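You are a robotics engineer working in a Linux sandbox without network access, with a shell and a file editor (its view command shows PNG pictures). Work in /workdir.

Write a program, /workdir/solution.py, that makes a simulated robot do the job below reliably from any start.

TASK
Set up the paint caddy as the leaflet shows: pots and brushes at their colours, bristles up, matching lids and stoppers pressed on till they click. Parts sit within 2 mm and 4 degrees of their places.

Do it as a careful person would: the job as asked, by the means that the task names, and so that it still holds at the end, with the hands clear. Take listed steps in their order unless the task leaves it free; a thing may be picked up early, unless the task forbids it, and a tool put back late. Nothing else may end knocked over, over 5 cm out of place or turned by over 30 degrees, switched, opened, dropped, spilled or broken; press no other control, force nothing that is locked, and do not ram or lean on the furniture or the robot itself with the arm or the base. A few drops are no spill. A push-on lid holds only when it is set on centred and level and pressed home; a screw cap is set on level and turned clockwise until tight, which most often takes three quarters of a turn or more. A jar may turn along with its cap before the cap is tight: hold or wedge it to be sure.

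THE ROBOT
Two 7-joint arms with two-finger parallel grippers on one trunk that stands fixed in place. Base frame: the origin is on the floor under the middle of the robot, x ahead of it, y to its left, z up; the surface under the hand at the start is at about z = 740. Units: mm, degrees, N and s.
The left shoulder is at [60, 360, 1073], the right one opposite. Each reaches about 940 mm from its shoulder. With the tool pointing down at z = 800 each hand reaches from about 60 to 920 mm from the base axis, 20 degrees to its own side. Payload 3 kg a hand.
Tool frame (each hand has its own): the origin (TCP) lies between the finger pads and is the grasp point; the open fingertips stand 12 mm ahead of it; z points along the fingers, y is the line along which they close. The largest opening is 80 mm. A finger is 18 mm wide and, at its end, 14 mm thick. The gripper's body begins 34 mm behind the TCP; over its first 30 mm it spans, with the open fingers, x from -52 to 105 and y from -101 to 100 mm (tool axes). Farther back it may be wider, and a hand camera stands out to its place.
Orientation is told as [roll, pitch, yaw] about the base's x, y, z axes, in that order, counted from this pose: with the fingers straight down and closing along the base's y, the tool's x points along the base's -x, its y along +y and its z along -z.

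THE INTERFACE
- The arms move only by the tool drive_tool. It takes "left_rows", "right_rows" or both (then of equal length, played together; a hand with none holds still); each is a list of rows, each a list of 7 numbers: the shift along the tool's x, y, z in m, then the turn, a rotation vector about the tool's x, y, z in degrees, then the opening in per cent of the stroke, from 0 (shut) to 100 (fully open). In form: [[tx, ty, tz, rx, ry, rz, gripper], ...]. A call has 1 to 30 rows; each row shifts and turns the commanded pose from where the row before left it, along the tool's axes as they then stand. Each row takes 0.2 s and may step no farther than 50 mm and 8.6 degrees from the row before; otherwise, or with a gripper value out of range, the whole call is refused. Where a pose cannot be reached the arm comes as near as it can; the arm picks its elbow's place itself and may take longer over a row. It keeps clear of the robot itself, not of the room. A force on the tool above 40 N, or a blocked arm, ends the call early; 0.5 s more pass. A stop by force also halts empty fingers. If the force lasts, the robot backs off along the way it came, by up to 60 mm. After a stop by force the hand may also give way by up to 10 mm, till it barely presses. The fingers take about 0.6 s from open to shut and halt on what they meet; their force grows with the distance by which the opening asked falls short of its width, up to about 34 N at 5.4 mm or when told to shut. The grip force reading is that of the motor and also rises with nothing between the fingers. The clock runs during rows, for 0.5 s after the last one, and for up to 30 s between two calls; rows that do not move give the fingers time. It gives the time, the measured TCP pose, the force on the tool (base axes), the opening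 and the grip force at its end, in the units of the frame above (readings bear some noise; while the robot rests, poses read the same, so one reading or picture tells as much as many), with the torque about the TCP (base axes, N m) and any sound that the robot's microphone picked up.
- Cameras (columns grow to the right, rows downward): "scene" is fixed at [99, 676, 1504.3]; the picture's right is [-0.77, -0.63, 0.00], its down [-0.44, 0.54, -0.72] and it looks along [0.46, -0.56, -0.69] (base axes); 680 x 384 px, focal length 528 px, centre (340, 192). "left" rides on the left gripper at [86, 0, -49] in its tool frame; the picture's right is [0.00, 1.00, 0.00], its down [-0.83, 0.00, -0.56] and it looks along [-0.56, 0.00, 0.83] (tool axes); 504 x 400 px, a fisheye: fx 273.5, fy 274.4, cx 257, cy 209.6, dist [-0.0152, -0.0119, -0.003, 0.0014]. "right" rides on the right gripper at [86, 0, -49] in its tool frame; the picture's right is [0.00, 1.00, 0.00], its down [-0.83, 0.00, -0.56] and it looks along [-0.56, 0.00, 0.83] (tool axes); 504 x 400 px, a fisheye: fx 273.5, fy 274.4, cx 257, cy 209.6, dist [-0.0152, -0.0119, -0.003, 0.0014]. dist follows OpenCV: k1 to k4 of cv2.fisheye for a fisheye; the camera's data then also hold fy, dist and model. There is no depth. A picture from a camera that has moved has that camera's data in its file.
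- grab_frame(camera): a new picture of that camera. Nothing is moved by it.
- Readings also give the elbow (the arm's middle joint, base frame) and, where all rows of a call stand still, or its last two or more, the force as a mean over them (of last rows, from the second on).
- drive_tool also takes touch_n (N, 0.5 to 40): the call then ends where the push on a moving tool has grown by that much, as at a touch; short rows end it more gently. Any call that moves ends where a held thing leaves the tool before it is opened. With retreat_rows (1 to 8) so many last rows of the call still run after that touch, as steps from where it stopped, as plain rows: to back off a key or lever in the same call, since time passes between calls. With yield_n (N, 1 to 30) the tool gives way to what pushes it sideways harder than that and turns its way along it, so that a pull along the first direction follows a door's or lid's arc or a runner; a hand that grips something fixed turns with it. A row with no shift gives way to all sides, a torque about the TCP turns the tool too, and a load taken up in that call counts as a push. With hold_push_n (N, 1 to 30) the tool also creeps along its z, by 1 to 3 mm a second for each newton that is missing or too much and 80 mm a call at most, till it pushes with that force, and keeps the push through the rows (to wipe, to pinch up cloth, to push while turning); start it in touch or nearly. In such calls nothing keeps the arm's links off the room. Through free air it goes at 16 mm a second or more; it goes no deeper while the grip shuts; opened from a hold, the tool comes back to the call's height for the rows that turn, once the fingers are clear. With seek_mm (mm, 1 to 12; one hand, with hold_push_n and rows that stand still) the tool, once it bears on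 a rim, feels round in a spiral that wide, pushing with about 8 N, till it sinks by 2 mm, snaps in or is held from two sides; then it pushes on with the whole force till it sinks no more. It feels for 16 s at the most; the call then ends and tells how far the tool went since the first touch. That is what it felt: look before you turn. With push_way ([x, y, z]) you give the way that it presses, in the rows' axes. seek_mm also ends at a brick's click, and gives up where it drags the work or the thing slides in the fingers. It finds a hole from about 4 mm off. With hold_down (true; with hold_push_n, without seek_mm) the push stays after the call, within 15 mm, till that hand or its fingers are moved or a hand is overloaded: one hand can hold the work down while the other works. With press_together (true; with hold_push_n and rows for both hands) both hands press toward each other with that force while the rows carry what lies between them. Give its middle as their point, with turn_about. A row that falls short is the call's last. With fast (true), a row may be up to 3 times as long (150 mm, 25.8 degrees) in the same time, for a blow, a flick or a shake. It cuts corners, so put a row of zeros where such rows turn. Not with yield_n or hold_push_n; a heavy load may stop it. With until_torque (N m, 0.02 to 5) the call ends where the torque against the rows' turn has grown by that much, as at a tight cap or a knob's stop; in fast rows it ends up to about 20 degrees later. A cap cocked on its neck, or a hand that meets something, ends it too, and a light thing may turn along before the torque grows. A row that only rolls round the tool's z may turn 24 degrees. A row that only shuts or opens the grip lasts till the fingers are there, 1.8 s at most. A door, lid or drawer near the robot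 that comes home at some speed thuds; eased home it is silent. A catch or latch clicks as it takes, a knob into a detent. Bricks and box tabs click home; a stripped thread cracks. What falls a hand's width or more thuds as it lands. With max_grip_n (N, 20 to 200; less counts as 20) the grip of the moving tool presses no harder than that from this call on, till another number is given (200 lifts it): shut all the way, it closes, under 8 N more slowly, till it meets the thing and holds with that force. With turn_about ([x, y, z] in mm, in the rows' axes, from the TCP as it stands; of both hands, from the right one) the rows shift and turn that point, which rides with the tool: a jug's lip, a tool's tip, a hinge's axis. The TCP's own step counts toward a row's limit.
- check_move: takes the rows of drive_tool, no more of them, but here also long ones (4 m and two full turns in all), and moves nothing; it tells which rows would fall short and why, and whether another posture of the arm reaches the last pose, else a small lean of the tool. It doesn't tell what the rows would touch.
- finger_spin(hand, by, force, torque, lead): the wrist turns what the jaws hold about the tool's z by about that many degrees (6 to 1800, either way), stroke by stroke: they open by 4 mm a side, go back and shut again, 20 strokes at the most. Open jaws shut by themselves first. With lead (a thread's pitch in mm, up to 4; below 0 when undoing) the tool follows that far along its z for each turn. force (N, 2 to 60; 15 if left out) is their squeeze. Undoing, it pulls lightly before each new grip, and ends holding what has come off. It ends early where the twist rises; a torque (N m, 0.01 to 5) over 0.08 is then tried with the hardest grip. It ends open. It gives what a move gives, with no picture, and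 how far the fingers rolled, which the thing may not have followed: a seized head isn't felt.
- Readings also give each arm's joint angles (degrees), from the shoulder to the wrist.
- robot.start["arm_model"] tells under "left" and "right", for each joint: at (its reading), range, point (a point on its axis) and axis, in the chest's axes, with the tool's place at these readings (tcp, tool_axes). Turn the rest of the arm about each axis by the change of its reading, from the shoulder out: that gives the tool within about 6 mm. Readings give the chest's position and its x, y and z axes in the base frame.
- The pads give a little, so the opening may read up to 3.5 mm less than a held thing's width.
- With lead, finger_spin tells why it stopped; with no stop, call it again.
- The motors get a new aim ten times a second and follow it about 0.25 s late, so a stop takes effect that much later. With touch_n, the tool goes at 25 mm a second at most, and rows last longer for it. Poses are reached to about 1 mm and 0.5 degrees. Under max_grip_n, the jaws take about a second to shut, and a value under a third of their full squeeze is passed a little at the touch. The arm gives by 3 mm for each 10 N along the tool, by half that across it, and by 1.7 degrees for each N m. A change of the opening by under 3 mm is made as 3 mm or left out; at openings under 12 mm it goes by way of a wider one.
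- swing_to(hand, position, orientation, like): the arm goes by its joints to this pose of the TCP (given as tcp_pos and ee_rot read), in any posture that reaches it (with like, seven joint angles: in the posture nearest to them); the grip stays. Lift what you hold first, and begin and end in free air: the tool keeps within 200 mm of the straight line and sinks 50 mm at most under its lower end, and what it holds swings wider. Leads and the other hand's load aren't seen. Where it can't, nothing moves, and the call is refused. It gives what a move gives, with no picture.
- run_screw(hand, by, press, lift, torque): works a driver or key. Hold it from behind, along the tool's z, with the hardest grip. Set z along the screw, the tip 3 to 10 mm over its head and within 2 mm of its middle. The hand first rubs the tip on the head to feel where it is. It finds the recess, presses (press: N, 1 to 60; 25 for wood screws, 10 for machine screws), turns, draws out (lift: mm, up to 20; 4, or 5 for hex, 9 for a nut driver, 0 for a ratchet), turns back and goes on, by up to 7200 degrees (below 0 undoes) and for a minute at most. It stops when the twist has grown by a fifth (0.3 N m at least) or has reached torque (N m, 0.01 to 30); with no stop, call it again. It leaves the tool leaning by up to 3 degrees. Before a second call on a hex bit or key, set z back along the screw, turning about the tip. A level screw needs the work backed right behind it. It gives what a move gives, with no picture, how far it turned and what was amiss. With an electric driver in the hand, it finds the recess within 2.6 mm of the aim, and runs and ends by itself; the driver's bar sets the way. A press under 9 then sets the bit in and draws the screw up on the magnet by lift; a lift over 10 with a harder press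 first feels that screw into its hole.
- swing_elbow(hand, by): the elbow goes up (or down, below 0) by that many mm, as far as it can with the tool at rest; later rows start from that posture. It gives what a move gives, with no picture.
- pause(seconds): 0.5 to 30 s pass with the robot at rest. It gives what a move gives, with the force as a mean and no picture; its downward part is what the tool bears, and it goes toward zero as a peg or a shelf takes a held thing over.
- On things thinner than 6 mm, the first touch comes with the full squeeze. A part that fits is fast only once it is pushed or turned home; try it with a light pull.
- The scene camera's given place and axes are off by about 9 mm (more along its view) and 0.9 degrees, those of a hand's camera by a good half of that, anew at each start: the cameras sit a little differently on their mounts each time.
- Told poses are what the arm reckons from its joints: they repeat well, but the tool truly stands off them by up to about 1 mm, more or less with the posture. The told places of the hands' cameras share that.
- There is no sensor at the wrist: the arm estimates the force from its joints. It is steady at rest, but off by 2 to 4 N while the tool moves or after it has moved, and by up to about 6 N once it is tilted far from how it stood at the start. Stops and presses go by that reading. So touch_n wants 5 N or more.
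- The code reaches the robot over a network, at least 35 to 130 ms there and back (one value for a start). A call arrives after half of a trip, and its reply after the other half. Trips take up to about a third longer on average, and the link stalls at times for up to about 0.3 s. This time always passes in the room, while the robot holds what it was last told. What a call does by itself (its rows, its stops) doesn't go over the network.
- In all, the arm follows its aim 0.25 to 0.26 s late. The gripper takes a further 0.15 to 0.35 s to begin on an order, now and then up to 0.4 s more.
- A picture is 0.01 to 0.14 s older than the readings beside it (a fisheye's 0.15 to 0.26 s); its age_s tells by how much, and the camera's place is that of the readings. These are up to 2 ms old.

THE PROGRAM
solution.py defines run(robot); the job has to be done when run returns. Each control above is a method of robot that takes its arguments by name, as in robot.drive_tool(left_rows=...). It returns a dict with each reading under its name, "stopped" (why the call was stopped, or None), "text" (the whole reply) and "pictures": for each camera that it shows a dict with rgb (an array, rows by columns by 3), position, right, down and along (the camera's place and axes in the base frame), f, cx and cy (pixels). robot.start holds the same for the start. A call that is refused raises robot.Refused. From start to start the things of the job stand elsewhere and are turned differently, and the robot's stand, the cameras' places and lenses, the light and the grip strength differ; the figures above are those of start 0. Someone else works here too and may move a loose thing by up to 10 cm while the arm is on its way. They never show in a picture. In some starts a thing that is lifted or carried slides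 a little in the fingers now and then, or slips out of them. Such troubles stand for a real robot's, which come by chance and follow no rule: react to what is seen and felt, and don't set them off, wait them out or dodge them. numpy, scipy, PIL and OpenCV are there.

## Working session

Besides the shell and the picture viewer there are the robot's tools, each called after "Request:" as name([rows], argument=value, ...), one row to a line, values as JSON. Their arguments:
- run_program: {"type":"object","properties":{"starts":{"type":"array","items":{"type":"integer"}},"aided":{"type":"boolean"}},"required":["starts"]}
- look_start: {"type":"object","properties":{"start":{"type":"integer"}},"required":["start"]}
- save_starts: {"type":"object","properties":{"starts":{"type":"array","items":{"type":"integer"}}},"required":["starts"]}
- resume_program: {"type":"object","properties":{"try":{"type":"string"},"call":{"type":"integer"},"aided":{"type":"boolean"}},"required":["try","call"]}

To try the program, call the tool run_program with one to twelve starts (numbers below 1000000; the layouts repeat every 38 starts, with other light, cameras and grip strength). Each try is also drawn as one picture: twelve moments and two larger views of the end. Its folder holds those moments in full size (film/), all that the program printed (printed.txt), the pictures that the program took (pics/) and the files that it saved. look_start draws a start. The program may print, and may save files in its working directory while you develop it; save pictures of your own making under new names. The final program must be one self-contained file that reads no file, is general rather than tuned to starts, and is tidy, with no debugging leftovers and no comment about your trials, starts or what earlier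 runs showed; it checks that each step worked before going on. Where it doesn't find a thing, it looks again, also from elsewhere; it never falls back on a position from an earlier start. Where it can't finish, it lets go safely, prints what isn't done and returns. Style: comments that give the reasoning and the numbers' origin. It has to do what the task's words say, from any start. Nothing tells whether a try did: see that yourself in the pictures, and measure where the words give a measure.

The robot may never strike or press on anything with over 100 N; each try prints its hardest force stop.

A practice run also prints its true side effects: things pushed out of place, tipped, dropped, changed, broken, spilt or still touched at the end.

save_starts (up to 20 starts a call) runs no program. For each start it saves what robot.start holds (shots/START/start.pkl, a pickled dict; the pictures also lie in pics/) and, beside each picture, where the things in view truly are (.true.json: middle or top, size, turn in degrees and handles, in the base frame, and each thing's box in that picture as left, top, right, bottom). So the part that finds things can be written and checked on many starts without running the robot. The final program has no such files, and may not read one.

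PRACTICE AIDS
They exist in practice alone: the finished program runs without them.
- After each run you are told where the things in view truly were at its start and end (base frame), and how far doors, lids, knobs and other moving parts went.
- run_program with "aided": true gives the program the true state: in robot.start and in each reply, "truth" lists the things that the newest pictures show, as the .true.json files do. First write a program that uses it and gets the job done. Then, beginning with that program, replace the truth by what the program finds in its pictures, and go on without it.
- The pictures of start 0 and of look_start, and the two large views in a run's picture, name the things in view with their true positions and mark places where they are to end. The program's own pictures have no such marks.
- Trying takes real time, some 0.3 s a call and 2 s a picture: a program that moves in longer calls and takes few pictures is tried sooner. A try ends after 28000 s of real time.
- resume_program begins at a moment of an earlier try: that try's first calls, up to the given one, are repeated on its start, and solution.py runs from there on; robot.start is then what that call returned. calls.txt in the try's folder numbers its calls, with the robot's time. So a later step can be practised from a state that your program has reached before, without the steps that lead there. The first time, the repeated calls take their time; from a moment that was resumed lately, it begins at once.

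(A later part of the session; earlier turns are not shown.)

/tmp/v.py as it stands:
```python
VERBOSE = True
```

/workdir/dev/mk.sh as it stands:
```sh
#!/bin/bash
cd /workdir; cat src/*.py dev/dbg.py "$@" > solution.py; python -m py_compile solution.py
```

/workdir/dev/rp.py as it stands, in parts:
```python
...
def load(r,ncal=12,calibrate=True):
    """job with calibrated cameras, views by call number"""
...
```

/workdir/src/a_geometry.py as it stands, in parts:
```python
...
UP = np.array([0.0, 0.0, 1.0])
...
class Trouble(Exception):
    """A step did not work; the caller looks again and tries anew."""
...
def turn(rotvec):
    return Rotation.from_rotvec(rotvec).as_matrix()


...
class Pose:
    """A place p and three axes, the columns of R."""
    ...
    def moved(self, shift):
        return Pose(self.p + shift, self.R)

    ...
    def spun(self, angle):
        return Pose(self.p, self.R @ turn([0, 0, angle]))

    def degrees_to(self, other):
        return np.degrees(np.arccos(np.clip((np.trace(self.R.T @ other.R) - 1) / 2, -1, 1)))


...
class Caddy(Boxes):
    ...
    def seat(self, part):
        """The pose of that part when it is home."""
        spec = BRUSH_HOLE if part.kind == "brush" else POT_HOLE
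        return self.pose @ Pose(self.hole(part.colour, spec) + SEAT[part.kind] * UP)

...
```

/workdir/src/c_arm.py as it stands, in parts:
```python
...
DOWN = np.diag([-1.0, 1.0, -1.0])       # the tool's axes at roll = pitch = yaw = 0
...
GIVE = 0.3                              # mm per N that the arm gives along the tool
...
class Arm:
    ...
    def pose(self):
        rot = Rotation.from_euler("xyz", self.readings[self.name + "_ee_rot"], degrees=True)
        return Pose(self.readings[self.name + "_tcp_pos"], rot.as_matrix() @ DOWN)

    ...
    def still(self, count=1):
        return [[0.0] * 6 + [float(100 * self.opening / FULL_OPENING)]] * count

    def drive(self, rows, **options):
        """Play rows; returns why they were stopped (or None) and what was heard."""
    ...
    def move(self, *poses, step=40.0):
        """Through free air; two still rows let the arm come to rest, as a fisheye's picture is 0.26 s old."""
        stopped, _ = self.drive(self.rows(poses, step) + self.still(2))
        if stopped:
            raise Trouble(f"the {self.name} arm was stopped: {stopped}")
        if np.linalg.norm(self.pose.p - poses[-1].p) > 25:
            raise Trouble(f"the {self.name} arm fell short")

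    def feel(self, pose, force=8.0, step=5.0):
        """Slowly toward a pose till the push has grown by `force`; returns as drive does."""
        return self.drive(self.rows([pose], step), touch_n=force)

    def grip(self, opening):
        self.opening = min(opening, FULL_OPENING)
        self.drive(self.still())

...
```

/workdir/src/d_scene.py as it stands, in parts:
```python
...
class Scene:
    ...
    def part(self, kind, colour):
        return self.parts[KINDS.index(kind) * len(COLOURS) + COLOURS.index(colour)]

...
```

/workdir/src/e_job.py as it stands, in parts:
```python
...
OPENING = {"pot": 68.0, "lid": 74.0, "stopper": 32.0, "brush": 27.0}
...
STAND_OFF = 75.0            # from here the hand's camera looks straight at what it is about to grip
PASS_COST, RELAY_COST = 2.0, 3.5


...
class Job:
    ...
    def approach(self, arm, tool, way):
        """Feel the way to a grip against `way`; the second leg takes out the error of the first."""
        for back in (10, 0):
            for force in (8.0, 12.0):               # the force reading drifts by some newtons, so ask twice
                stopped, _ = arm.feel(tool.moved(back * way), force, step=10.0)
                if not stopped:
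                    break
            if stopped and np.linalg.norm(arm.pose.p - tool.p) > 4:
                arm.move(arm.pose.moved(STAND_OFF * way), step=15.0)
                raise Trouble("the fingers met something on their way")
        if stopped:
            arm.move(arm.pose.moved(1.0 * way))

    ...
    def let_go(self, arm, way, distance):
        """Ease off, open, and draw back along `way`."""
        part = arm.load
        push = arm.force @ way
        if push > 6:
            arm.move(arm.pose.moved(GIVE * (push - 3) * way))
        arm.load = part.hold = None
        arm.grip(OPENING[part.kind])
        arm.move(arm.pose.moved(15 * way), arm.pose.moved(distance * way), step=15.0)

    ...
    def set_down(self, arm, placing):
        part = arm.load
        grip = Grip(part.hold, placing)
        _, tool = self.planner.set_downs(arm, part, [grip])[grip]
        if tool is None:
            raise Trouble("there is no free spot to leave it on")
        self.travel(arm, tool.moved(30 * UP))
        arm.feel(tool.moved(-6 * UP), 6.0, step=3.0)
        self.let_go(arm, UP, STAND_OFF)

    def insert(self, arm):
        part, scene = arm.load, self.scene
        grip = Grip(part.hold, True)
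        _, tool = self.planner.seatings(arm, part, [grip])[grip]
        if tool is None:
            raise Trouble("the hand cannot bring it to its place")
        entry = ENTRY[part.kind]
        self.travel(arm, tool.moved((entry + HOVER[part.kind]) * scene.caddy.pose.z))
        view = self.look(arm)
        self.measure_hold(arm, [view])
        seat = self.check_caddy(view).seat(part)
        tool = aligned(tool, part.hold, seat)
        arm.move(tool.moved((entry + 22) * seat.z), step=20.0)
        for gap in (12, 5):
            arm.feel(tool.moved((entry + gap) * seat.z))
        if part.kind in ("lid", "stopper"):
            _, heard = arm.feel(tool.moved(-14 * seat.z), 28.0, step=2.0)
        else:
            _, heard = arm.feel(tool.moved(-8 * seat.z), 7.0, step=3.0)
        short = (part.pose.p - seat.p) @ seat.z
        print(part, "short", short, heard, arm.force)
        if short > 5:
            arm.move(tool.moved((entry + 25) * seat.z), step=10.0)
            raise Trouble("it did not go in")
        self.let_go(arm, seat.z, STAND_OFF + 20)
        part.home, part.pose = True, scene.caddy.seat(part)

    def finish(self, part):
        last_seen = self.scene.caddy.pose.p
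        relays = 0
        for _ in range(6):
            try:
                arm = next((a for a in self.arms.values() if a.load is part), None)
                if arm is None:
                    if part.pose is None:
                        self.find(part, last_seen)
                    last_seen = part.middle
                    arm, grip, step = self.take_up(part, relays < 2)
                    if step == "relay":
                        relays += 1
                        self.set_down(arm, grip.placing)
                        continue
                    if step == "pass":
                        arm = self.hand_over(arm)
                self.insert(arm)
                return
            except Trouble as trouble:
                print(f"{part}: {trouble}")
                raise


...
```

```bash
cd /workdir && python - <<'E'
import pickle,numpy as np
for r,rng in (('010',range(224,231)),('010',range(157,164)),('010',range(180,187))):
  log=pickle.load(open(f'runs/{r}_start1/log.pk','rb'))
  for n in rng:
    name,k,rep=log[n]
    if name=='drive_tool':
        h='left' if 'left_rows' in k else 'right'
        print(n,rep['clock'],len(k[h+'_rows']),k.get('touch_n'),rep[h+'_tcp_pos'],rep[h+'_ee_rot'],rep[h+'_force'],rep[h+'_width'],(rep['stopped'] or '')[:200],rep.get('heard'),[ (t['centre'],t['tilt']) for t in rep.get('truth',[]) if 'lid' in t['name'] and t['centre'][2]>800][-1:])
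  print()
E
```

```text
224 351.0 22 None [566.1, 218.9, 884.5] [0.2, -0.2, 66.9] [-2.9, 1.0, 1.4] 56.8  None [([565.0, -9.0, 808.0], 0)]
226 352.5 4 None [564.6, 220.2, 849.6] [0.1, 0.5, 67.4] [-2.5, 2.3, 1.8] 56.8  None [([565.0, -9.0, 808.0], 0)]
227 353.4 2 8.0 [563.5, 219.7, 839.4] [-0.3, 0.8, 67.4] [-2.4, 1.4, 2.9] 56.8  None [([565.0, -9.0, 808.0], 0)]
228 354.4 2 8.0 [565.6, 219.8, 832.5] [0.4, 0.9, 66.9] [-2.4, 0.8, 1.8] 56.8  None [([565.0, -9.0, 808.0], 0)]
229 357.3 16 28.0 [566.2, 219.3, 827.3] [0.0, 0.7, 67.3] [-2.4, 1.5, 3.1] 56.8 stopped in row 12 (left hand): the force on the tool changed by as much as was asked; the commanded pose now lies on the row's line, as far along as the tool got None [([565.0, -9.0, 808.0], 0)]
230 358.9 5 None [563.4, 220.6, 851.9] [0.0, 0.7, 67.3] [-1.9, 0.5, 0.5] 56.8  None [([565.0, -9.0, 808.0], 0)]

158 240.2 4 None [563.7, -8.7, 849.7] [0.8, 0.7, -142.6] [-1.9, -0.2, 2.8] 57.0  None [([564.0, -9.0, 841.0], 1)]
159 241.2 2 8.0 [563.8, -8.8, 839.8] [0.3, 0.8, -143.1] [-2.9, -0.8, 3.0] 57.0  None [([564.0, -9.0, 831.0], 1)]
160 242.2 2 8.0 [564.2, -8.8, 833.1] [0.4, 0.8, -142.6] [-2.6, 0.2, 1.9] 57.0  None [([564.0, -9.0, 825.0], 1)]
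161 246.1 16 28.0 [564.6, -9.0, 815.7] [0.7, 0.5, -142.6] [-4.1, -0.2, 4.5] 57.0 stopped in row 16 (left hand): the force on the tool changed by as much as was asked; the commanded pose now lies on the row's line, as far along as the tool got snap [([564.0, -9.0, 808.0], 0)]
162 247.1 1 None [564.1, -8.2, 814.6] [0.7, 0.5, -142.6] [-3.4, -1.5, 3.5] 74.1  None [([564.0, -9.0, 808.0], 0)]
163 249.7 10 None [564.4, -8.4, 910.1] [0.7, 0.5, -142.7] [-1.7, 2.5, 3.0] 74.1  None [([564.0, -9.0, 808.0], 0)]

181 277.9 4 None [563.9, 67.1, 848.9] [-0.3, 0.4, 127.5] [-0.7, -0.3, -2.6] 56.8  None [([564.0, -9.0, 808.0], 0)]
182 278.8 2 8.0 [564.1, 67.2, 840.1] [-0.2, 0.8, 127.1] [-0.7, 0.4, -1.8] 56.8  None [([564.0, -9.0, 808.0], 0)]
183 279.8 2 8.0 [563.8, 67.2, 832.2] [-0.2, 0.8, 127.0] [-0.4, -0.3, -0.3] 56.8  None [([564.0, -9.0, 808.0], 0)]
184 283.6 16 28.0 [564.8, 67.7, 815.2] [-0.2, 0.9, 127.5] [-5.4, -6.1, 24.7] 56.8  snap [([564.0, -9.0, 808.0], 0)]
185 284.8 3 None [564.7, 67.6, 815.3] [-0.3, 0.8, 127.6] [-2.5, -1.4, 13.8] 56.8  None [([564.0, -9.0, 808.0], 0)]
186 286.4 1 None [564.7, 67.5, 815.5] [-0.1, 0.8, 127.5] [-0.1, 1.1, -0.2] 73.6  None [([565.0, -9.0, 808.0], 0)]
```

```bash
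cd /workdir && cat > dev/x1.py <<'E'

def _run(robot):
    job = Job(robot); rng = np.random.default_rng(0); E = {}
    job.arms["right"].move(job.arms["right"].park)
    arm = job.arms["left"]
    def rel(d, n=1, **k):
        d = arm.pose.R.T @ np.asarray(d, float) / 1000 / n
        return [[*d.tolist(), 0., 0., 0., 100.]] * n
    for i in range(10):
        T = Pose((rng.uniform(450, 720), rng.uniform(-50, 300), 850), turn(rng.uniform(-3, 1) * UP) @ DOWN)
        for S in "ABCD":
            arm.move(Pose(T.p + (rng.uniform(-60, 0), rng.uniform(-60, 60), 80), T.R).spun(rng.uniform(-.3, .3))); arm.move(T.moved(60 * UP)); e = []
            def note(): e.append((arm.pose.p - T.p)[:2])
            arm.move(T.moved(22 * UP), step=20); note()
            if S == "A":
                for g in (12, 5, 0): arm.feel(T.moved(g * UP)); note()
            if S == "B":
                for g in (12, 5, 0): arm.drive(rel(T.p + g * UP - arm.pose.p, 2), touch_n=8); note()
            if S == "C":
                for g, gain in ((12, .7), (5, .5), (0, .4)): arm.drive(rel((T.p + g * UP - arm.pose.p) * (gain, gain, 1), 2), touch_n=8); note()
            if S == "D":
                rows = []; last = np.zeros(6)
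                for k, a in enumerate([1, 1, -.7, -.7, .45, .45, -.28, -.28, .15, .15, 0]):
                    now = a * np.array([.003, .003, 0, .8, .8, .8]); rows.append([*(now - last).tolist(), 100.]); last = now
                arm.drive(rows + rel((0, 0, -10), 2)); note()
                for g, gain in ((5, .7), (0, .4)): arm.drive(rel((T.p + g * UP - arm.pose.p) * (gain, gain, 1), 2), touch_n=8); note()
            E.setdefault(S, []).append(np.linalg.norm(e, axis=1)); print(i, S, np.round(e, 1).tolist(), "%.1f" % arm.pose.degrees_to(T))
    for S in E: print(S, np.round(np.mean(E[S], 0), 2).tolist(), np.round(np.max(E[S], 0), 2).tolist())
E
dev/mk.sh dev/x1.py
```

```text
(no output)
```

Request:
run_program(starts=[1], aided=true)

```text
start 1: the program ran to its end; ended at 348 s after 242 calls; force stops 0; side effects: none; picture: runs/011_start1/film.png
truly, at the start (base frame, mm): paint caddy middle [580.0, 105.0, 761.0], turned -90.0 degrees; non-spill pot middle [655.0, 327.0, 775.0], turned -90.0 degrees; chubby brush middle [739.0, 128.0, 764.0], turned -90.0 degrees; non-spill pot middle [525.0, 342.0, 775.0], turned -123.0 degrees; chubby brush middle [739.0, 36.0, 764.0], turned -90.0 degrees; non-spill pot middle [720.0, 408.0, 775.0], turned -48.0 degrees; chubby brush middle [739.0, 82.0, 764.0], turned -90.0 degrees; non-spill pot middle [616.0, 429.0, 775.0], turned 115.0 degrees; chubby brush middle [739.0, 174.0, 764.0], turned -90.0 degrees; funnel lid middle [545.0, -223.0, 753.0], turned -115.0 degrees; pot stopper middle [741.0, -85.0, 758.0], turned 85.0 degrees; funnel lid middle [708.0, -257.0, 753.0], turned -88.0 degrees; pot stopper middle [806.0, -19.0, 758.0], turned -29.0 degrees; funnel lid middle [539.0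, -105.0, 753.0], turned 117.0 degrees; pot stopper middle [798.0, 266.0, 758.0], turned 53.0 degrees; funnel lid middle [655.0, -117.0, 753.0], turned 0.0 degrees
truly, at the end (base frame, mm): paint caddy middle [580.0, 105.0, 761.0], turned -90.0 degrees; non-spill pot middle [655.0, 327.0, 775.0], turned -90.0 degrees; chubby brush middle [739.0, 128.0, 764.0], turned -90.0 degrees; non-spill pot middle [525.0, 342.0, 775.0], turned -123.0 degrees; chubby brush middle [739.0, 36.0, 764.0], turned -90.0 degrees; non-spill pot middle [720.0, 408.0, 775.0], turned -48.0 degrees; chubby brush middle [739.0, 82.0, 764.0], turned -90.0 degrees; non-spill pot middle [616.0, 429.0, 775.0], turned 115.0 degrees; chubby brush middle [739.0, 174.0, 764.0], turned -90.0 degrees; funnel lid middle [545.0, -223.0, 753.0], turned -115.0 degrees; pot stopper middle [741.0, -85.0, 758.0], turned 85.0 degrees; funnel lid middle [708.0, -257.0, 753.0], turned -88.0 degrees; pot stopper middle [806.0, -19.0, 758.0], turned -29.0 degrees; funnel lid middle [539.0, -105.0, 753.0], turned 117.0 degrees; pot stopper middle [798.0, 266.0, 758.0], turned 53.0 degrees; funnel lid middle [655.0, -117.0, 753.0], turned 0.0 degrees
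, [-0.1, 0.1]] 0.3
0 D [[0.2, 0.6], [0.0, 0.2], [0.1, 0.3], [0.0, 0.4]] 0.3
1 A [[-0.2, -0.1], [-0.1, -0.0], [-0.1, -0.0], [-0.4, -0.0]] 0.1
1 B [[-0.1, 0.6], [0.7, -0.4], [0.4, -0.2], [-0.8, -0.4]] 0.1
1 C [[-0.0, 0.2], [-0.1, -0.0], [0.1, -0.1], [-0.2, 0.1]] 0.2
1 D [[-0.0, -0.0], [-0.1, 0.6], [0.1, 0.4], [-0.2, 0.3]] 0.4
2 A [[0.6, -0.2], [0.1, 0.3], [0.1, -0.4], [-0.4, -0.1]] 0.5
2 B [[0.1, -0.1], [0.2, -0.1], [0.1, 0.2], [0.0, 0.4]] 0.2
2 C [[0.0, -0.0], [-0.1, -0.0], [-0.1, -0.1], [-0.1, -0.2]] 0.2
2 D [[0.4, -0.1], [0.2, 0.1], [-0.6, -0.4], [-0.4, -0.2]] 0.3
3 A [[-0.3, -0.1], [-0.1, 0.4], [0.6, -0.1], [-0.1, -0.3]] 0.4
3 B [[0.6, 0.2], [0.1, -0.3], [-0.5, 0.1], [0.5, 0.6]] 0.4
3 C [[-0.2, -0.3], [-0.1, -0.5], [0.4, 0.1], [-0.3, 0.4]] 0.2
3 D [[-0.1, -0.0], [-0.4, -0.1], [0.2, 0.1], [0.3, 0.1]] 0.3
4 A [[-0.6, 0.2], [-0.2, -0.1], [0.7, -0.3], [0.2, -0.1]] 0.5
4 B [[-0.4, 0.0], [0.5, 0.6], [-0.2, -0.7], [0.3, -0.1]] 0.2
4 C [[0.2, -0.9], [0.4, 0.2], [0.4, 0.6], [-0.2, 0.3]] 0.1
4 D [[-0.3, -0.2], [-0.3, -0.6], [0.3, 0.2], [0.1, 0.4]] 0.2
5 A [[-0.1, -0.1], [0.2, 0.5], [0.3, 0.0], [-0.4, -0.2]] 0.2
5 B [[0.2, -0.1], [0.1, 0.1], [-0.5, -0.6], [-0.1, -0.1]] 0.1
5 C [[0.2, 0.7], [0.5, -0.2], [0.3, 0.2], [0.1, 0.1]] 0.3
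5 D [[0.3, -0.2], [0.8, -0.4], [-0.0, 0.1], [0.1, -0.6]] 0.2
6 A [[0.3, -0.2], [0.4, -0.3], [-0.1, 0.4], [-0.1, 0.0]] 0.1
6 B [[-0.3, 0.2], [0.3, 0.0], [-0.0, 0.1], [0.1, -0.8]] 0.2
6 C [[0.3, -0.6], [-0.5, 0.3], [0.1, -0.3], [-0.1, -0.2]] 0.2
6 D [[0.3, 0.3], [0.1, 0.9], [0.6, -0.3], [0.6, 0.2]] 0.3
7 A [[-0.0, 0.6], [0.7, -0.8], [-0.3, 0.5], [-0.2, 0.4]] 0.4
7 B [[0.2, 0.8], [-0.3, -0.5], [0.1, -0.2], [0.1, 0.8]] 0.2
7 C [[-0.9, -0.2], [0.3, 0.1], [0.2, 0.1], [0.4, 0.3]] 0.2
7 D [[-0.1, -0.5], [0.3, -0.5], [-0.0, -0.7], [-0.4, -0.1]] 0.4
8 A [[0.0, -0.1], [-0.1, -0.2], [-0.3, 0.1], [0.0, 0.4]] 0.4
8 B [[-0.4, 0.3], [0.0, -0.5], [0.0, -0.4], [0.0, 0.1]] 0.1
8 C [[-0.2, 0.4], [0.5, -0.4], [0.4, -0.3], [0.4, -0.2]] 0.3
8 D [[0.5, -0.0], [0.1, -0.4], [0.0, -0.4], [-0.4, -0.2]] 0.5
9 A [[0.8, -0.4], [-0.4, 0.1], [-0.4, 0.1], [1.1, 0.1]] 0.3
9 B [[-0.3, -0.0], [0.5, 0.3], [-0.5, -0.6], [0.9, 0.2]] 0.2
9 C [[-0.7, 0.4], [0.7, -0.4], [0.1, 0.4], [-0.2, 0.1]] 0.2
9 D [[-0.1, 0.2], [0.4, -1.0], [-0.5, 0.4], [-0.6, 0.2]] 0.4
A [0.43, 0.39, 0.45, 0.42] [0.93, 1.03, 0.73, 1.12]
B [0.45, 0.49, 0.48, 0.53] [0.86, 0.79, 0.8, 0.93]
C [0.51, 0.43, 0.34, 0.3] [0.93, 0.84, 0.72, 0.51]
D [0.35, 0.6, 0.45, 0.46] [0.62, 1.12, 0.72, 0.64]
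 242   348s END cpu 1
```

```bash
cd /workdir && python - <<'E'
c=open('src/c_arm.py').read()
old=c[c.index('    def feel('):c.index('    def grip(')]
c=c.replace(old,'''    def feel(self, shift, force=8.0, step=5.0):
        """Shift slowly, without a turn, till the push has grown by `force`; returns as drive does."""
        return self.drive(self.rows([self.pose.moved(shift)], step), touch_n=force)

    def seek(self, way, force):
        """Let the robot feel for the hole that the held part has just missed, and push it in along `way`."""
        return self.drive(self.still(10), hold_push_n=force, seek_mm=4.0, push_way=(way @ self.pose.R).tolist())

''')
open('src/c_arm.py','w').write(c)
e=open('src/e_job.py').read()
e=e.replace("arm.feel(tool.moved(back * way), force, step=10.0)","arm.feel(tool.p + back * way - arm.pose.p, force, step=10.0)")
e=e.replace("arm.feel(tool.moved(-6 * UP), 6.0, step=3.0)","arm.feel(tool.p - 6 * UP - arm.pose.p, 6.0, step=3.0)")
old=e[e.index("        for gap in (12, 5):"):e.index("        self.let_go(arm, seat.z, STAND_OFF + 20)")]
e=e.replace(old,'''        def short():
            return (part.pose.p - seat.p) @ seat.z

        # The joints stick by up to a millimetre, so full corrections overshoot; shrinking ones settle to 0.5.
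        for gap, gain in ((13, 0.7), (7, 0.5), (3, 0.4)):
            aside = seat.p + OFFSET + short() * seat.z - part.pose.p
            if arm.feel(gain * aside - (short() - entry - gap) * seat.z)[0]:
                break
        print("   aside", aside, short())
        pressed = part.kind in ("lid", "stopper")
        _, heard = arm.feel(-(short() + 6) * seat.z, 7.0, step=3.0)
        print("   touch", short(), heard, arm.force)
        if short() > 4 or pressed and "snap" not in heard:
            _, heard = arm.seek(-seat.z, 30.0 if pressed else 10.0)
        print(part, "short", part.pose.p - seat.p, heard, arm.force)
        if short() > 5:
            arm.move(tool.moved((entry + 25) * seat.z), step=10.0)
            raise Trouble("it did not go in")
''')
old=e[e.index("        push = arm.force @ way\n"):e.index("        arm.load = part.hold = None\n        arm.grip(OPENING[part.kind])\n        arm.move(arm.pose.moved(15")]
e=e.replace(old,'''        for _ in range(3):
            if arm.force @ way > 7:
                arm.move(arm.pose.moved(GIVE * (arm.force @ way) * way))
''')
e=e.replace("PASS_COST, RELAY_COST = 2.0, 3.5","PASS_COST, RELAY_COST = 2.0, 3.5\nOFFSET = np.zeros(3)")
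e=e.replace('''                print(f"{part}: {trouble}")
                raise
''','''                print(f"{part}: {trouble}")
''')
open('src/e_job.py','w').write(e)
E
echo "OFFSET = np.array([1.8,0,0])" > /tmp/v.py; dev/mk.sh /tmp/v.py
```

```text
(no output)
```

Request:
run_program(starts=[1], aided=true)

```text
start 1: the program ran to its end; ended at 238 s after 220 calls; force stops 0; side effects: none; picture: runs/012_start1/film.png
truly, at the start (base frame, mm): paint caddy middle [580.0, 105.0, 761.0], turned -90.0 degrees; non-spill pot middle [655.0, 327.0, 775.0], turned -90.0 degrees; chubby brush middle [739.0, 128.0, 764.0], turned -90.0 degrees; non-spill pot middle [525.0, 342.0, 775.0], turned -123.0 degrees; chubby brush middle [739.0, 36.0, 764.0], turned -90.0 degrees; non-spill pot middle [720.0, 408.0, 775.0], turned -48.0 degrees; chubby brush middle [739.0, 82.0, 764.0], turned -90.0 degrees; non-spill pot middle [616.0, 429.0, 775.0], turned 115.0 degrees; chubby brush middle [739.0, 174.0, 764.0], turned -90.0 degrees; funnel lid middle [545.0, -223.0, 753.0], turned -115.0 degrees; pot stopper middle [741.0, -85.0, 758.0], turned 85.0 degrees; funnel lid middle [708.0, -257.0, 753.0], turned -88.0 degrees; pot stopper middle [806.0, -19.0, 758.0], turned -29.0 degrees; funnel lid middle [539.0, -105.0, 753.0], turned 117.0 degrees; pot stopper middle [798.0, 266.0, 758.0], turned 53.0 degrees; funnel lid middle [655.0, -117.0, 753.0], turned 0.0 degrees
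truly, at the end (base frame, mm): paint caddy middle [582.0, 105.0, 761.0], turned -91.0 degrees; non-spill pot middle [655.0, 327.0, 775.0], turned -90.0 degrees; chubby brush middle [739.0, 128.0, 764.0], turned -90.0 degrees; non-spill pot middle [525.0, 342.0, 775.0], turned -123.0 degrees; chubby brush middle [739.0, 36.0, 764.0], turned -90.0 degrees; non-spill pot middle [566.0, 67.0, 783.0], turned 127.0 degrees; chubby brush middle [739.0, 82.0, 764.0], turned -90.0 degrees; non-spill pot middle [564.0, -9.0, 783.0], turned 22.0 degrees; chubby brush middle [739.0, 174.0, 764.0], turned -90.0 degrees; funnel lid middle [545.0, -223.0, 753.0], turned -115.0 degrees; pot stopper middle [741.0, -85.0, 758.0], turned 85.0 degrees; funnel lid middle [708.0, -257.0, 753.0], turned -88.0 degrees; pot stopper middle [806.0, -19.0, 758.0], turned -29.0 degrees; funnel lid middle [539.0, -105.0, 753.0], turned 117.0 degrees; pot stopper middle [798.0, 266.0, 758.0], turned 53.0 degrees; funnel lid middle [564.0, -9.0, 809.0], turned -162.0 degrees

red pot: there is less room round it than it seemed
red pot: no hand has the reach and the room for it
red pot: no hand has the reach and the room for it
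red pot: no hand has the reach and the room for it
red pot: no hand has the reach and the room for it
red pot: no hand has the reach and the room for it
 183   193s PLAN blue lid [ 655.  -117.   752.5] right insert phi 0 lean/yaw [ -1.  -1. 121.] cpu 0.6
 194   212s   grip right 56.8 err [ 0.8 -0.1 -1. ] tilt 0/0 hold [-0.  -0.  15.5]
 198   220s   hold [ 0.1  0.  14.7] axis [0.7 0.1] agree 0.96 err [-0.1  0.3  0.5] tilt 0/0
blue lid: caddy moved 0.8268041237113402 [582.2 104.4 776.3]
 201   222s   hold [-0.1  0.1 15. ] axis [ 1.1 -0.1] agree 0.90 err [ 0.3  0.3 -0.6] tilt 1/0
blue lid: caddy moved 0.796137339055794 [582.2 104.7 776.2]
 204   224s   hold [ 0.1  0.  14.7] axis [0.7 0.1] agree 0.94 err [-0.2  0.2 -0.1] tilt 0/1
blue lid: caddy moved 0.8268041237113402 [582.1 104.6 776.3]
 207   226s   hold [-0.1  0.1 15. ] axis [ 1.  -0.1] agree 0.89 err [ 0.2 -0.2  0.1] tilt 0/1
blue lid: caddy moved 0.8042553191489362 [582.2 104.6 776.2]
 210   228s   hold [ 0.1  0.  14.7] axis [0.6 0. ] agree 0.92 err [-0.4  0.2  0.4] tilt 0/1
blue lid: caddy moved 0.8288659793814434 [582.1 104.7 776.3]
 213   230s   hold [ 0.2  0.  14.7] axis [0.6 0.1] agree 0.96 err [-0.4 -0.   0.3] tilt 0/0
blue lid: caddy moved 0.8367768595041323 [582.3 104.4 776.2]
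 213   230s PLAN green lid [ 539.  -105.1  753.3] right insert phi 30 lean/yaw [ 26.  15. -60.] cpu 0.6
green lid: it is not where it was
Traceback (most recent call last):
  File "solution.py", line 1426, in run
    try: _run(_rec)
         ~~~~^^^^^^
  File "solution.py", line 1373, in run
    job.finish(part)
    ~~~~~~~~~~^^^^^^
  File "solution.py", line 1354, in finish
    self.find(part, last_seen)
    ~~~~~~~~~^^^^^^^^^^^^^^^^^
  File "solution.py", line 1189, in find
    for views in self.sweep(around):
                 ~~~~~~~~~~^^^^^^^^
  File "solution.py", line 1147, in sweep
    views = self.look_at(spot, 320)
  File "solution.py", line 1136, in look_at
    (cost, tool), arm = min(((self.planner.viewpoint(a, point, distance, unlike, variety), a) for a in arms),
                        ~~~^^^^^^^^^^^^^^^^^^^^^^^^^^^^^^^^^^^^^^^^^^^^^^^^^^^^^^^^^^^^^^^^^^^^^^^^^^^^^^^^^^
ValueError: min() iterable argument is empty

 220   238s END cpu 20
```

```bash
cd /workdir && cut -c1-300 runs/012_start1/printed.txt | grep -v "  caddy\|  grip"
```

```text
  55    78s survey cpu 11 caddy [580.1 105.  775.9] tilt 0.0 leaflet 839.0 rack 4
     yellow lid [ 708.5 -257.9  751.9] [-0.01, -0.18, 0.98] err [ 0.5 -0.9 -1.1] tilt 10/12
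  55    78s PLAN blue pot [616.4 429.4 774.5] left insert phi 0 lean/yaw [ 0. -0. 36.] cpu 0.3
  70   107s   hold [-0.5  0.4 49.3] axis [ 0.8 -0.1] agree 0.68 err [0.8 0.5 0.7] tilt 1/0
   aside [ 0.2 -0.  -0. ] 25.472251150020565
   touch 17.773864124751892  [-0.9  1.4  2.4]
   [76 drive_tool] the left tool went since the first touch: [-0.5, 0.1, -0.3]
blue pot short [ 0.6 -0.   0.1]  [-1.4  1.2 11.1]
  79   136s PLAN green pot [720.4 408.4 774.4] left insert phi 0 lean/yaw [ 0. -0. 83.] cpu 0.3
  94   161s   hold [ 0.9  0.1 48.1] axis [0.5 0.1] agree 0.66 err [ 0.5 -0.2  0.6] tilt 1/0
green pot: caddy moved 0.9154929577464789 [582.5 104.7 776. ]
  97   164s   hold [ 1.   0.1 48. ] axis [0.3 0.3] agree 0.62 err [ 0.3 -0.5  0.5] tilt 0/1
green pot: caddy moved 0.8159806295399515 [582.6 104.5 776. ]
 100   165s   hold [ 1.   0.1 48. ] axis [0.5 0.3] agree 0.64 err [0.4 0.2 0.3] tilt 0/1
green pot: caddy moved 0.8140096618357487 [582.5 104.4 775.9]
 103   167s   hold [ 1.   0.1 48. ] axis [0.4 0.3] agree 0.68 err [ 0.5 -0.2  0.4] tilt 1/0
green pot: caddy moved 0.8131067961165048 [582.5 104.5 776. ]
 106   169s   hold [ 1.   0.1 48. ] axis [0.4 0.3] agree 0.62 err [ 0.1  0.2 -0. ] tilt 0/1
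green pot: caddy moved 0.8203883495145631 [582.6 104.3 776. ]
 109   171s   hold [ 1.   0.1 48. ] axis [0.3 0.4] agree 0.62 err [ 0.1  0.3 -0.1] tilt 0/1
green pot: caddy moved 0.8216867469879519 [582.6 104.4 776. ]
 109   171s PLAN yellow pot [525.  342.1 776.2] left insert phi -15 lean/yaw [ -11.   10. -132.] cpu 0.3
yellow pot: it is not where it was
   [117 check_move] right hand would fall short: row 20 (row 20: the arm would meet the other arm; short by 13.0 mm and 1.0 degrees; no clear posture reaches the last pose from here; it does with the tool turned by [13.0, 7.0, 4.0] degrees about the base axes)
   [118 check_move] right hand would fall short: row 20 (row 20: the arm would meet the other arm; short by 13.0 mm and 1.0 degrees; no clear posture reaches the last pose from here; it does with the tool turned by [13.0, 7.0, 4.0] degrees about the base axes)
   [119 check_move] right hand would fall short: row 20 (row 20: the arm would meet the other arm; short by 13.0 mm and 1.0 degrees; no clear posture reaches the last pose from here; it does with the tool turned by [13.0, 7.0, 4.0] degrees about the base axes)
   [120 check_move] right hand would fall short: row 20 (row 20: the arm would meet the other arm; short by 24.0 mm and 1.0 degrees; no clear posture reaches the last pose from here; it does with the tool turned by [13.0, 7.0, 4.0] degrees about the base axes)
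   [121 check_move] right hand would fall short: row 19, 20 (row 19: the arm would meet the other arm; short by 11.0 mm and 0.0 degrees; no clear posture reaches the last pose from here; it does with the tool turned by [13.0, 7.0, 4.0] degrees about the base axes)
   [122 check_move] right hand would fall short: row 20, 21 (row 20: the arm would meet the other arm; short by 18.0 mm and 1.0 degrees; no clear posture reaches the last pose from here; it does with the tool turned by [13.0, 7.0, 4.0] degrees about the base axes)
   [123 check_move] right hand would fall short: row 20 (row 20: the arm would meet the other arm; short by 13.0 mm and 1.0 degrees; no clear posture reaches the last pose from here; it does with the tool turned by [13.0, 7.0, 4.0] degrees about the base axes)
   [124 check_move] right hand would fall short: row 20 (row 20: the arm would meet the other arm; short by 13.0 mm and 1.0 degrees; no clear posture reaches the last pose from here; it does with the tool turned by [13.0, 7.0, 4.0] degrees about the base axes)
   [125 check_move] right hand would fall short: row 20 (row 20: the arm would meet the other arm; short by 13.0 mm and 1.0 degrees; no clear posture reaches the last pose from here; it does with the tool turned by [13.0, 7.0, 4.0] degrees about the base axes)
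   [126 check_move] right hand would fall short: row 20 (row 20: the arm would meet the other arm; short by 24.0 mm and 1.0 degrees; no clear posture reaches the last pose from here; it does with the tool turned by [13.0, 7.0, 4.0] degrees about the base axes)
   [127 check_move] right hand would fall short: row 19, 20 (row 19: the arm would meet the other arm; short by 11.0 mm and 0.0 degrees; no clear posture reaches the last pose from here; it does with the tool turned by [13.0, 7.0, 4.0] degrees about the base axes)
   [128 check_move] right hand would fall short: row 20, 21 (row 20: the arm would meet the other arm; short by 18.0 mm and 1.0 degrees; no clear posture reaches the last pose from here; it does with the tool turned by [13.0, 7.0, 4.0] degrees about the base axes)
yellow pot: the right arm finds no way
   [129 check_move] right hand would fall short: row 20 (row 20: the arm would meet the other arm; short by 13.0 mm and 1.0 degrees; no clear posture reaches the last pose from here; it does with the tool turned by [13.0, 7.0, 4.0] degrees about the base axes)
   [130 check_move] right hand would fall short: row 20 (row 20: the arm would meet the other arm; short by 13.0 mm and 1.0 degrees; no clear posture reaches the last pose from here; it does with the tool turned by [13.0, 7.0, 4.0] degrees about the base axes)
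   [131 check_move] right hand would fall short: row 20 (row 20: the arm would meet the other arm; short by 13.0 mm and 1.0 degrees; no clear posture reaches the last pose from here; it does with the tool turned by [13.0, 7.0, 4.0] degrees about the base axes)
   [132 check_move] right hand would fall short: row 20 (row 20: the arm would meet the other arm; short by 24.0 mm and 1.0 degrees; no clear posture reaches the last pose from here; it does with the tool turned by [13.0, 7.0, 4.0] degrees about the base axes)
   [133 check_move] right hand would fall short: row 19, 20 (row 19: the arm would meet the other arm; short by 11.0 mm and 0.0 degrees; no clear posture reaches the last pose from here; it does with the tool turned by [13.0, 7.0, 4.0] degrees about the base axes)
   [134 check_move] right hand would fall short: row 20, 21 (row 20: the arm would meet the other arm; short by 18.0 mm and 1.0 degrees; no clear posture reaches the last pose from here; it does with the tool turned by [13.0, 7.0, 4.0] degrees about the base axes)
   [135 check_move] right hand would fall short: row 20 (row 20: the arm would meet the other arm; short by 13.0 mm and 1.0 degrees; no clear posture reaches the last pose from here; it does with the tool turned by [13.0, 7.0, 4.0] degrees about the base axes)
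   [136 check_move] right hand would fall short: row 20 (row 20: the arm would meet the other arm; short by 13.0 mm and 1.0 degrees; no clear posture reaches the last pose from here; it does with the tool turned by [13.0, 7.0, 4.0] degrees about the base axes)
   [137 check_move] right hand would fall short: row 20 (row 20: the arm would meet the other arm; short by 13.0 mm and 1.0 degrees; no clear posture reaches the last pose from here; it does with the tool turned by [13.0, 7.0, 4.0] degrees about the base axes)
   [138 check_move] right hand would fall short: row 20 (row 20: the arm would meet the other arm; short by 24.0 mm and 1.0 degrees; no clear posture reaches the last pose from here; it does with the tool turned by [13.0, 7.0, 4.0] degrees about the base axes)
   [139 check_move] right hand would fall short: row 19, 20 (row 19: the arm would meet the other arm; short by 11.0 mm and 0.0 degrees; no clear posture reaches the last pose from here; it does with the tool turned by [13.0, 7.0, 4.0] degrees about the base axes)
   [140 check_move] right hand would fall short: row 20, 21 (row 20: the arm would meet the other arm; short by 18.0 mm and 1.0 degrees; no clear posture reaches the last pose from here; it does with the tool turned by [13.0, 7.0, 4.0] degrees about the base axes)
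yellow pot: the right arm finds no way
   [141 check_move] right hand would fall short: row 20 (row 20: the arm would meet the other arm; short by 13.0 mm and 1.0 degrees; no clear posture reaches the last pose from here; it does with the tool turned by [13.0, 7.0, 4.0] degrees about the base axes)
   [142 check_move] right hand would fall short: row 20 (row 20: the arm would meet the other arm; short by 13.0 mm and 1.0 degrees; no clear posture reaches the last pose from here; it does with the tool turned by [13.0, 7.0, 4.0] degrees about the base axes)
   [143 check_move] right hand would fall short: row 20 (row 20: the arm would meet the other arm; short by 13.0 mm and 1.0 degrees; no clear posture reaches the last pose from here; it does with the tool turned by [13.0, 7.0, 4.0] degrees about the base axes)
   [144 check_move] right hand would fall short: row 20 (row 20: the arm would meet the other arm; short by 24.0 mm and 1.0 degrees; no clear posture reaches the last pose from here; it does with the tool turned by [13.0, 7.0, 4.0] degrees about the base axes)
   [145 check_move] right hand would fall short: row 19, 20 (row 19: the arm would meet the other arm; short by 11.0 mm and 0.0 degrees; no clear posture reaches the last pose from here; it does with the tool turned by [13.0, 7.0, 4.0] degrees about the base axes)
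   [146 check_move] right hand would fall short: row 20, 21 (row 20: the arm would meet the other arm; short by 18.0 mm and 1.0 degrees; no clear posture reaches the last pose from here; it does with the tool turned by [13.0, 7.0, 4.0] degrees about the base axes)
   [147 check_move] right hand would fall short: row 20 (row 20: the arm would meet the other arm; short by 13.0 mm and 1.0 degrees; no clear posture reaches the last pose from here; it does with the tool turned by [13.0, 7.0, 4.0] degrees about the base axes)
   [148 check_move] right hand would fall short: row 20 (row 20: the arm would meet the other arm; short by 13.0 mm and 1.0 degrees; no clear posture reaches the last pose from here; it does with the tool turned by [13.0, 7.0, 4.0] degrees about the base axes)
   [149 check_move] right hand would fall short: row 20 (row 20: the arm would meet the other arm; short by 13.0 mm and 1.0 degrees; no clear posture reaches the last pose from here; it does with the tool turned by [13.0, 7.0, 4.0] degrees about the base axes)
   [150 check_move] right hand would fall short: row 20 (row 20: the arm would meet the other arm; short by 24.0 mm and 1.0 degrees; no clear posture reaches the last pose from here; it does with the tool turned by [13.0, 7.0, 4.0] degrees about the base axes)
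   [151 check_move] right hand would fall short: row 19, 20 (row 19: the arm would meet the other arm; short by 11.0 mm and 0.0 degrees; no clear posture reaches the last pose from here; it does with the tool turned by [13.0, 7.0, 4.0] degrees about the base axes)
   [152 check_move] right hand would fall short: row 20, 21 (row 20: the arm would meet the other arm; short by 18.0 mm and 1.0 degrees; no clear posture reaches the last pose from here; it does with the tool turned by [13.0, 7.0, 4.0] degrees about the base axes)
yellow pot: the right arm finds no way
   [153 check_move] right hand would fall short: row 20 (row 20: the arm would meet the other arm; short by 13.0 mm and 1.0 degrees; no clear posture reaches the last pose from here; it does with the tool turned by [13.0, 7.0, 4.0] degrees about the base axes)
   [154 check_move] right hand would fall short: row 20 (row 20: the arm would meet the other arm; short by 13.0 mm and 1.0 degrees; no clear posture reaches the last pose from here; it does with the tool turned by [13.0, 7.0, 4.0] degrees about the base axes)
   [155 check_move] right hand would fall short: row 20 (row 20: the arm would meet the other arm; short by 13.0 mm and 1.0 degrees; no clear posture reaches the last pose from here; it does with the tool turned by [13.0, 7.0, 4.0] degrees about the base axes)
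   [156 check_move] right hand would fall short: row 20 (row 20: the arm would meet the other arm; short by 24.0 mm and 1.0 degrees; no clear posture reaches the last pose from here; it does with the tool turned by [13.0, 7.0, 4.0] degrees about the base axes)
   [157 check_move] right hand would fall short: row 19, 20 (row 19: the arm would meet the other arm; short by 11.0 mm and 0.0 degrees; no clear posture reaches the last pose from here; it does with the tool turned by [13.0, 7.0, 4.0] degrees about the base axes)
   [158 check_move] right hand would fall short: row 20, 21 (row 20: the arm would meet the other arm; short by 18.0 mm and 1.0 degrees; no clear posture reaches the last pose from here; it does with the tool turned by [13.0, 7.0, 4.0] degrees about the base axes)
   [159 check_move] right hand would fall short: row 20 (row 20: the arm would meet the other arm; short by 13.0 mm and 1.0 degrees; no clear posture reaches the last pose from here; it does with the tool turned by [13.0, 7.0, 4.0] degrees about the base axes)
   [160 check_move] right hand would fall short: row 20 (row 20: the arm would meet the other arm; short by 13.0 mm and 1.0 degrees; no clear posture reaches the last pose from here; it does with the tool turned by [13.0, 7.0, 4.0] degrees about the base axes)
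   [161 check_move] right hand would fall short: row 20 (row 20: the arm would meet the other arm; short by 13.0 mm and 1.0 degrees; no clear posture reaches the last pose from here; it does with the tool turned by [13.0, 7.0, 4.0] degrees about the base axes)
   [162 check_move] right hand would fall short: row 20 (row 20: the arm would meet the other arm; short by 24.0 mm and 1.0 degrees; no clear posture reaches the last pose from here; it does with the tool turned by [13.0, 7.0, 4.0] degrees about the base axes)
   [163 check_move] right hand would fall short: row 19, 20 (row 19: the arm would meet the other arm; short by 11.0 mm and 0.0 degrees; no clear posture reaches the last pose from here; it does with the tool turned by [13.0, 7.0, 4.0] degrees about the base axes)
   [164 check_move] right hand would fall short: row 20, 21 (row 20: the arm would meet the other arm; short by 18.0 mm and 1.0 degrees; no clear posture reaches the last pose from here; it does with the tool turned by [13.0, 7.0, 4.0] degrees about the base axes)
yellow pot: the right arm finds no way
   [165 check_move] right hand would fall short: row 20 (row 20: the arm would meet the other arm; short by 13.0 mm and 1.0 degrees; no clear posture reaches the last pose from here; it does with the tool turned by [13.0, 7.0, 4.0] degrees about the base axes)
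   [166 check_move] right hand would fall short: row 20 (row 20: the arm would meet the other arm; short by 13.0 mm and 1.0 degrees; no clear posture reaches the last pose from here; it does with the tool turned by [13.0, 7.0, 4.0] degrees about the base axes)
   [167 check_move] right hand would fall short: row 20 (row 20: the arm would meet the other arm; short by 13.0 mm and 1.0 degrees; no clear posture reaches the last pose from here; it does with the tool turned by [13.0, 7.0, 4.0] degrees about the base axes)
   [168 check_move] right hand would fall short: row 20 (row 20: the arm would meet the other arm; short by 24.0 mm and 1.0 degrees; no clear posture reaches the last pose from here; it does with the tool turned by [13.0, 7.0, 4.0] degrees about the base axes)
   [169 check_move] right hand would fall short: row 19, 20 (row 19: the arm would meet the other arm; short by 11.0 mm and 0.0 degrees; no clear posture reaches the last pose from here; it does with the tool turned by [13.0, 7.0, 4.0] degrees about the base axes)
   [170 check_move] right hand would fall short: row 20, 21 (row 20: the arm would meet the other arm; short by 18.0 mm and 1.0 degrees; no clear posture reaches the last pose from here; it does with the tool turned by [13.0, 7.0, 4.0] degrees about the base axes)
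   [171 check_move] right hand would fall short: row 20 (row 20: the arm would meet the other arm; short by 13.0 mm and 1.0 degrees; no clear posture reaches the last pose from here; it does with the tool turned by [13.0, 7.0, 4.0] degrees about the base axes)
   [172 check_move] right hand would fall short: row 20 (row 20: the arm would meet the other arm; short by 13.0 mm and 1.0 degrees; no clear posture reaches the last pose from here; it does with the tool turned by [13.0, 7.0, 4.0] degrees about the base axes)
   [173 check_move] right hand would fall short: row 20 (row 20: the arm would meet the other arm; short by 13.0 mm and 1.0 degrees; no clear posture reaches the last pose from here; it does with the tool turned by [13.0, 7.0, 4.0] degrees about the base axes)
   [174 check_move] right hand would fall short: row 20 (row 20: the arm would meet the other arm; short by 24.0 mm and 1.0 degrees; no clear posture reaches the last pose from here; it does with the tool turned by [13.0, 7.0, 4.0] degrees about the base axes)
   [175 check_move] right hand would fall short: row 19, 20 (row 19: the arm would meet the other arm; short by 11.0 mm and 0.0 degrees; no clear posture reaches the last pose from here; it does with the tool turned by [13.0, 7.0, 4.0] degrees about the base axes)
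   [176 check_move] right hand would fall short: row 20, 21 (row 20: the arm would meet the other arm; short by 18.0 mm and 1.0 degrees; no clear posture reaches the last pose from here; it does with the tool turned by [13.0, 7.0, 4.0] degrees about the base axes)
yellow pot: the right arm finds no way
 176   178s PLAN red pot [655.4 327.5 774.5] left insert phi 0 lean/yaw [ 0. -0. 46.] cpu 0.3
red pot: there is less room round it than it seemed
red pot: no hand has the reach and the room for it
red pot: no hand has the reach and the room for it
red pot: no hand has the reach and the room for it
red pot: no hand has the reach and the room for it
red pot: no hand has the reach and the room for it
 183   193s PLAN blue lid [ 655.  -117.   752.5] right insert phi 0 lean/yaw [ -1.  -1. 121.] cpu 0.6
 198   220s   hold [ 0.1  0.  14.7] axis [0.7 0.1] agree 0.96 err [-0.1  0.3  0.5] tilt 0/0
blue lid: caddy moved 0.8268041237113402 [582.2 104.4 776.3]
 201   222s   hold [-0.1  0.1 15. ] axis [ 1.1 -0.1] agree 0.90 err [ 0.3  0.3 -0.6] tilt 1/0
blue lid: caddy moved 0.796137339055794 [582.2 104.7 776.2]
 204   224s   hold [ 0.1  0.  14.7] axis [0.7 0.1] agree 0.94 err [-0.2  0.2 -0.1] tilt 0/1
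blue lid: caddy moved 0.8268041237113402 [582.1 104.6 776.3]
 207   226s   hold [-0.1  0.1 15. ] axis [ 1.  -0.1] agree 0.89 err [ 0.2 -0.2  0.1] tilt 0/1
blue lid: caddy moved 0.8042553191489362 [582.2 104.6 776.2]
 210   228s   hold [ 0.1  0.  14.7] axis [0.6 0. ] agree 0.92 err [-0.4  0.2  0.4] tilt 0/1
blue lid: caddy moved 0.8288659793814434 [582.1 104.7 776.3]
 213   230s   hold [ 0.2  0.  14.7] axis [0.6 0.1] agree 0.96 err [-0.4 -0.   0.3] tilt 0/0
blue lid: caddy moved 0.8367768595041323 [582.3 104.4 776.2]
 213   230s PLAN green lid [ 539.  -105.1  753.3] right insert phi 30 lean/yaw [ 26.  15. -60.] cpu 0.6
green lid: it is not where it was
Traceback (most recent call last):
  File "solution.py", line 1426, in run
    try: _run(_rec)
         ~~~~^^^^^^
  File "solution.py", line 1373, in run
    job.finish(part)
    ~~~~~~~~~~^^^^^^
  File "solution.py", line 1354, in finish
    self.find(part, last_seen)
    ~~~~~~~~~^^^^^^^^^^^^^^^^^
  File "solution.py", line 1189, in find
    for views in self.sweep(around):
                 ~~~~~~~~~~^^^^^^^^
  File "solution.py", line 1147, in sweep
    views = self.look_at(spot, 320)
  File "solution.py", line 1136, in look_at
    (cost, tool), arm = min(((self.planner.viewpoint(a, point, distance, unlike, variety), a) for a in arms),
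                        ~~~^^^^^^^^^^^^^^^^^^^^^^^^^^^^^^^^^^^^^^^^^^^^^^^^^^^^^^^^^^^^^^^^^^^^^^^^^^^^^^^^^^
ValueError: min() iterable argument is empty

 220   238s END cpu 20
```

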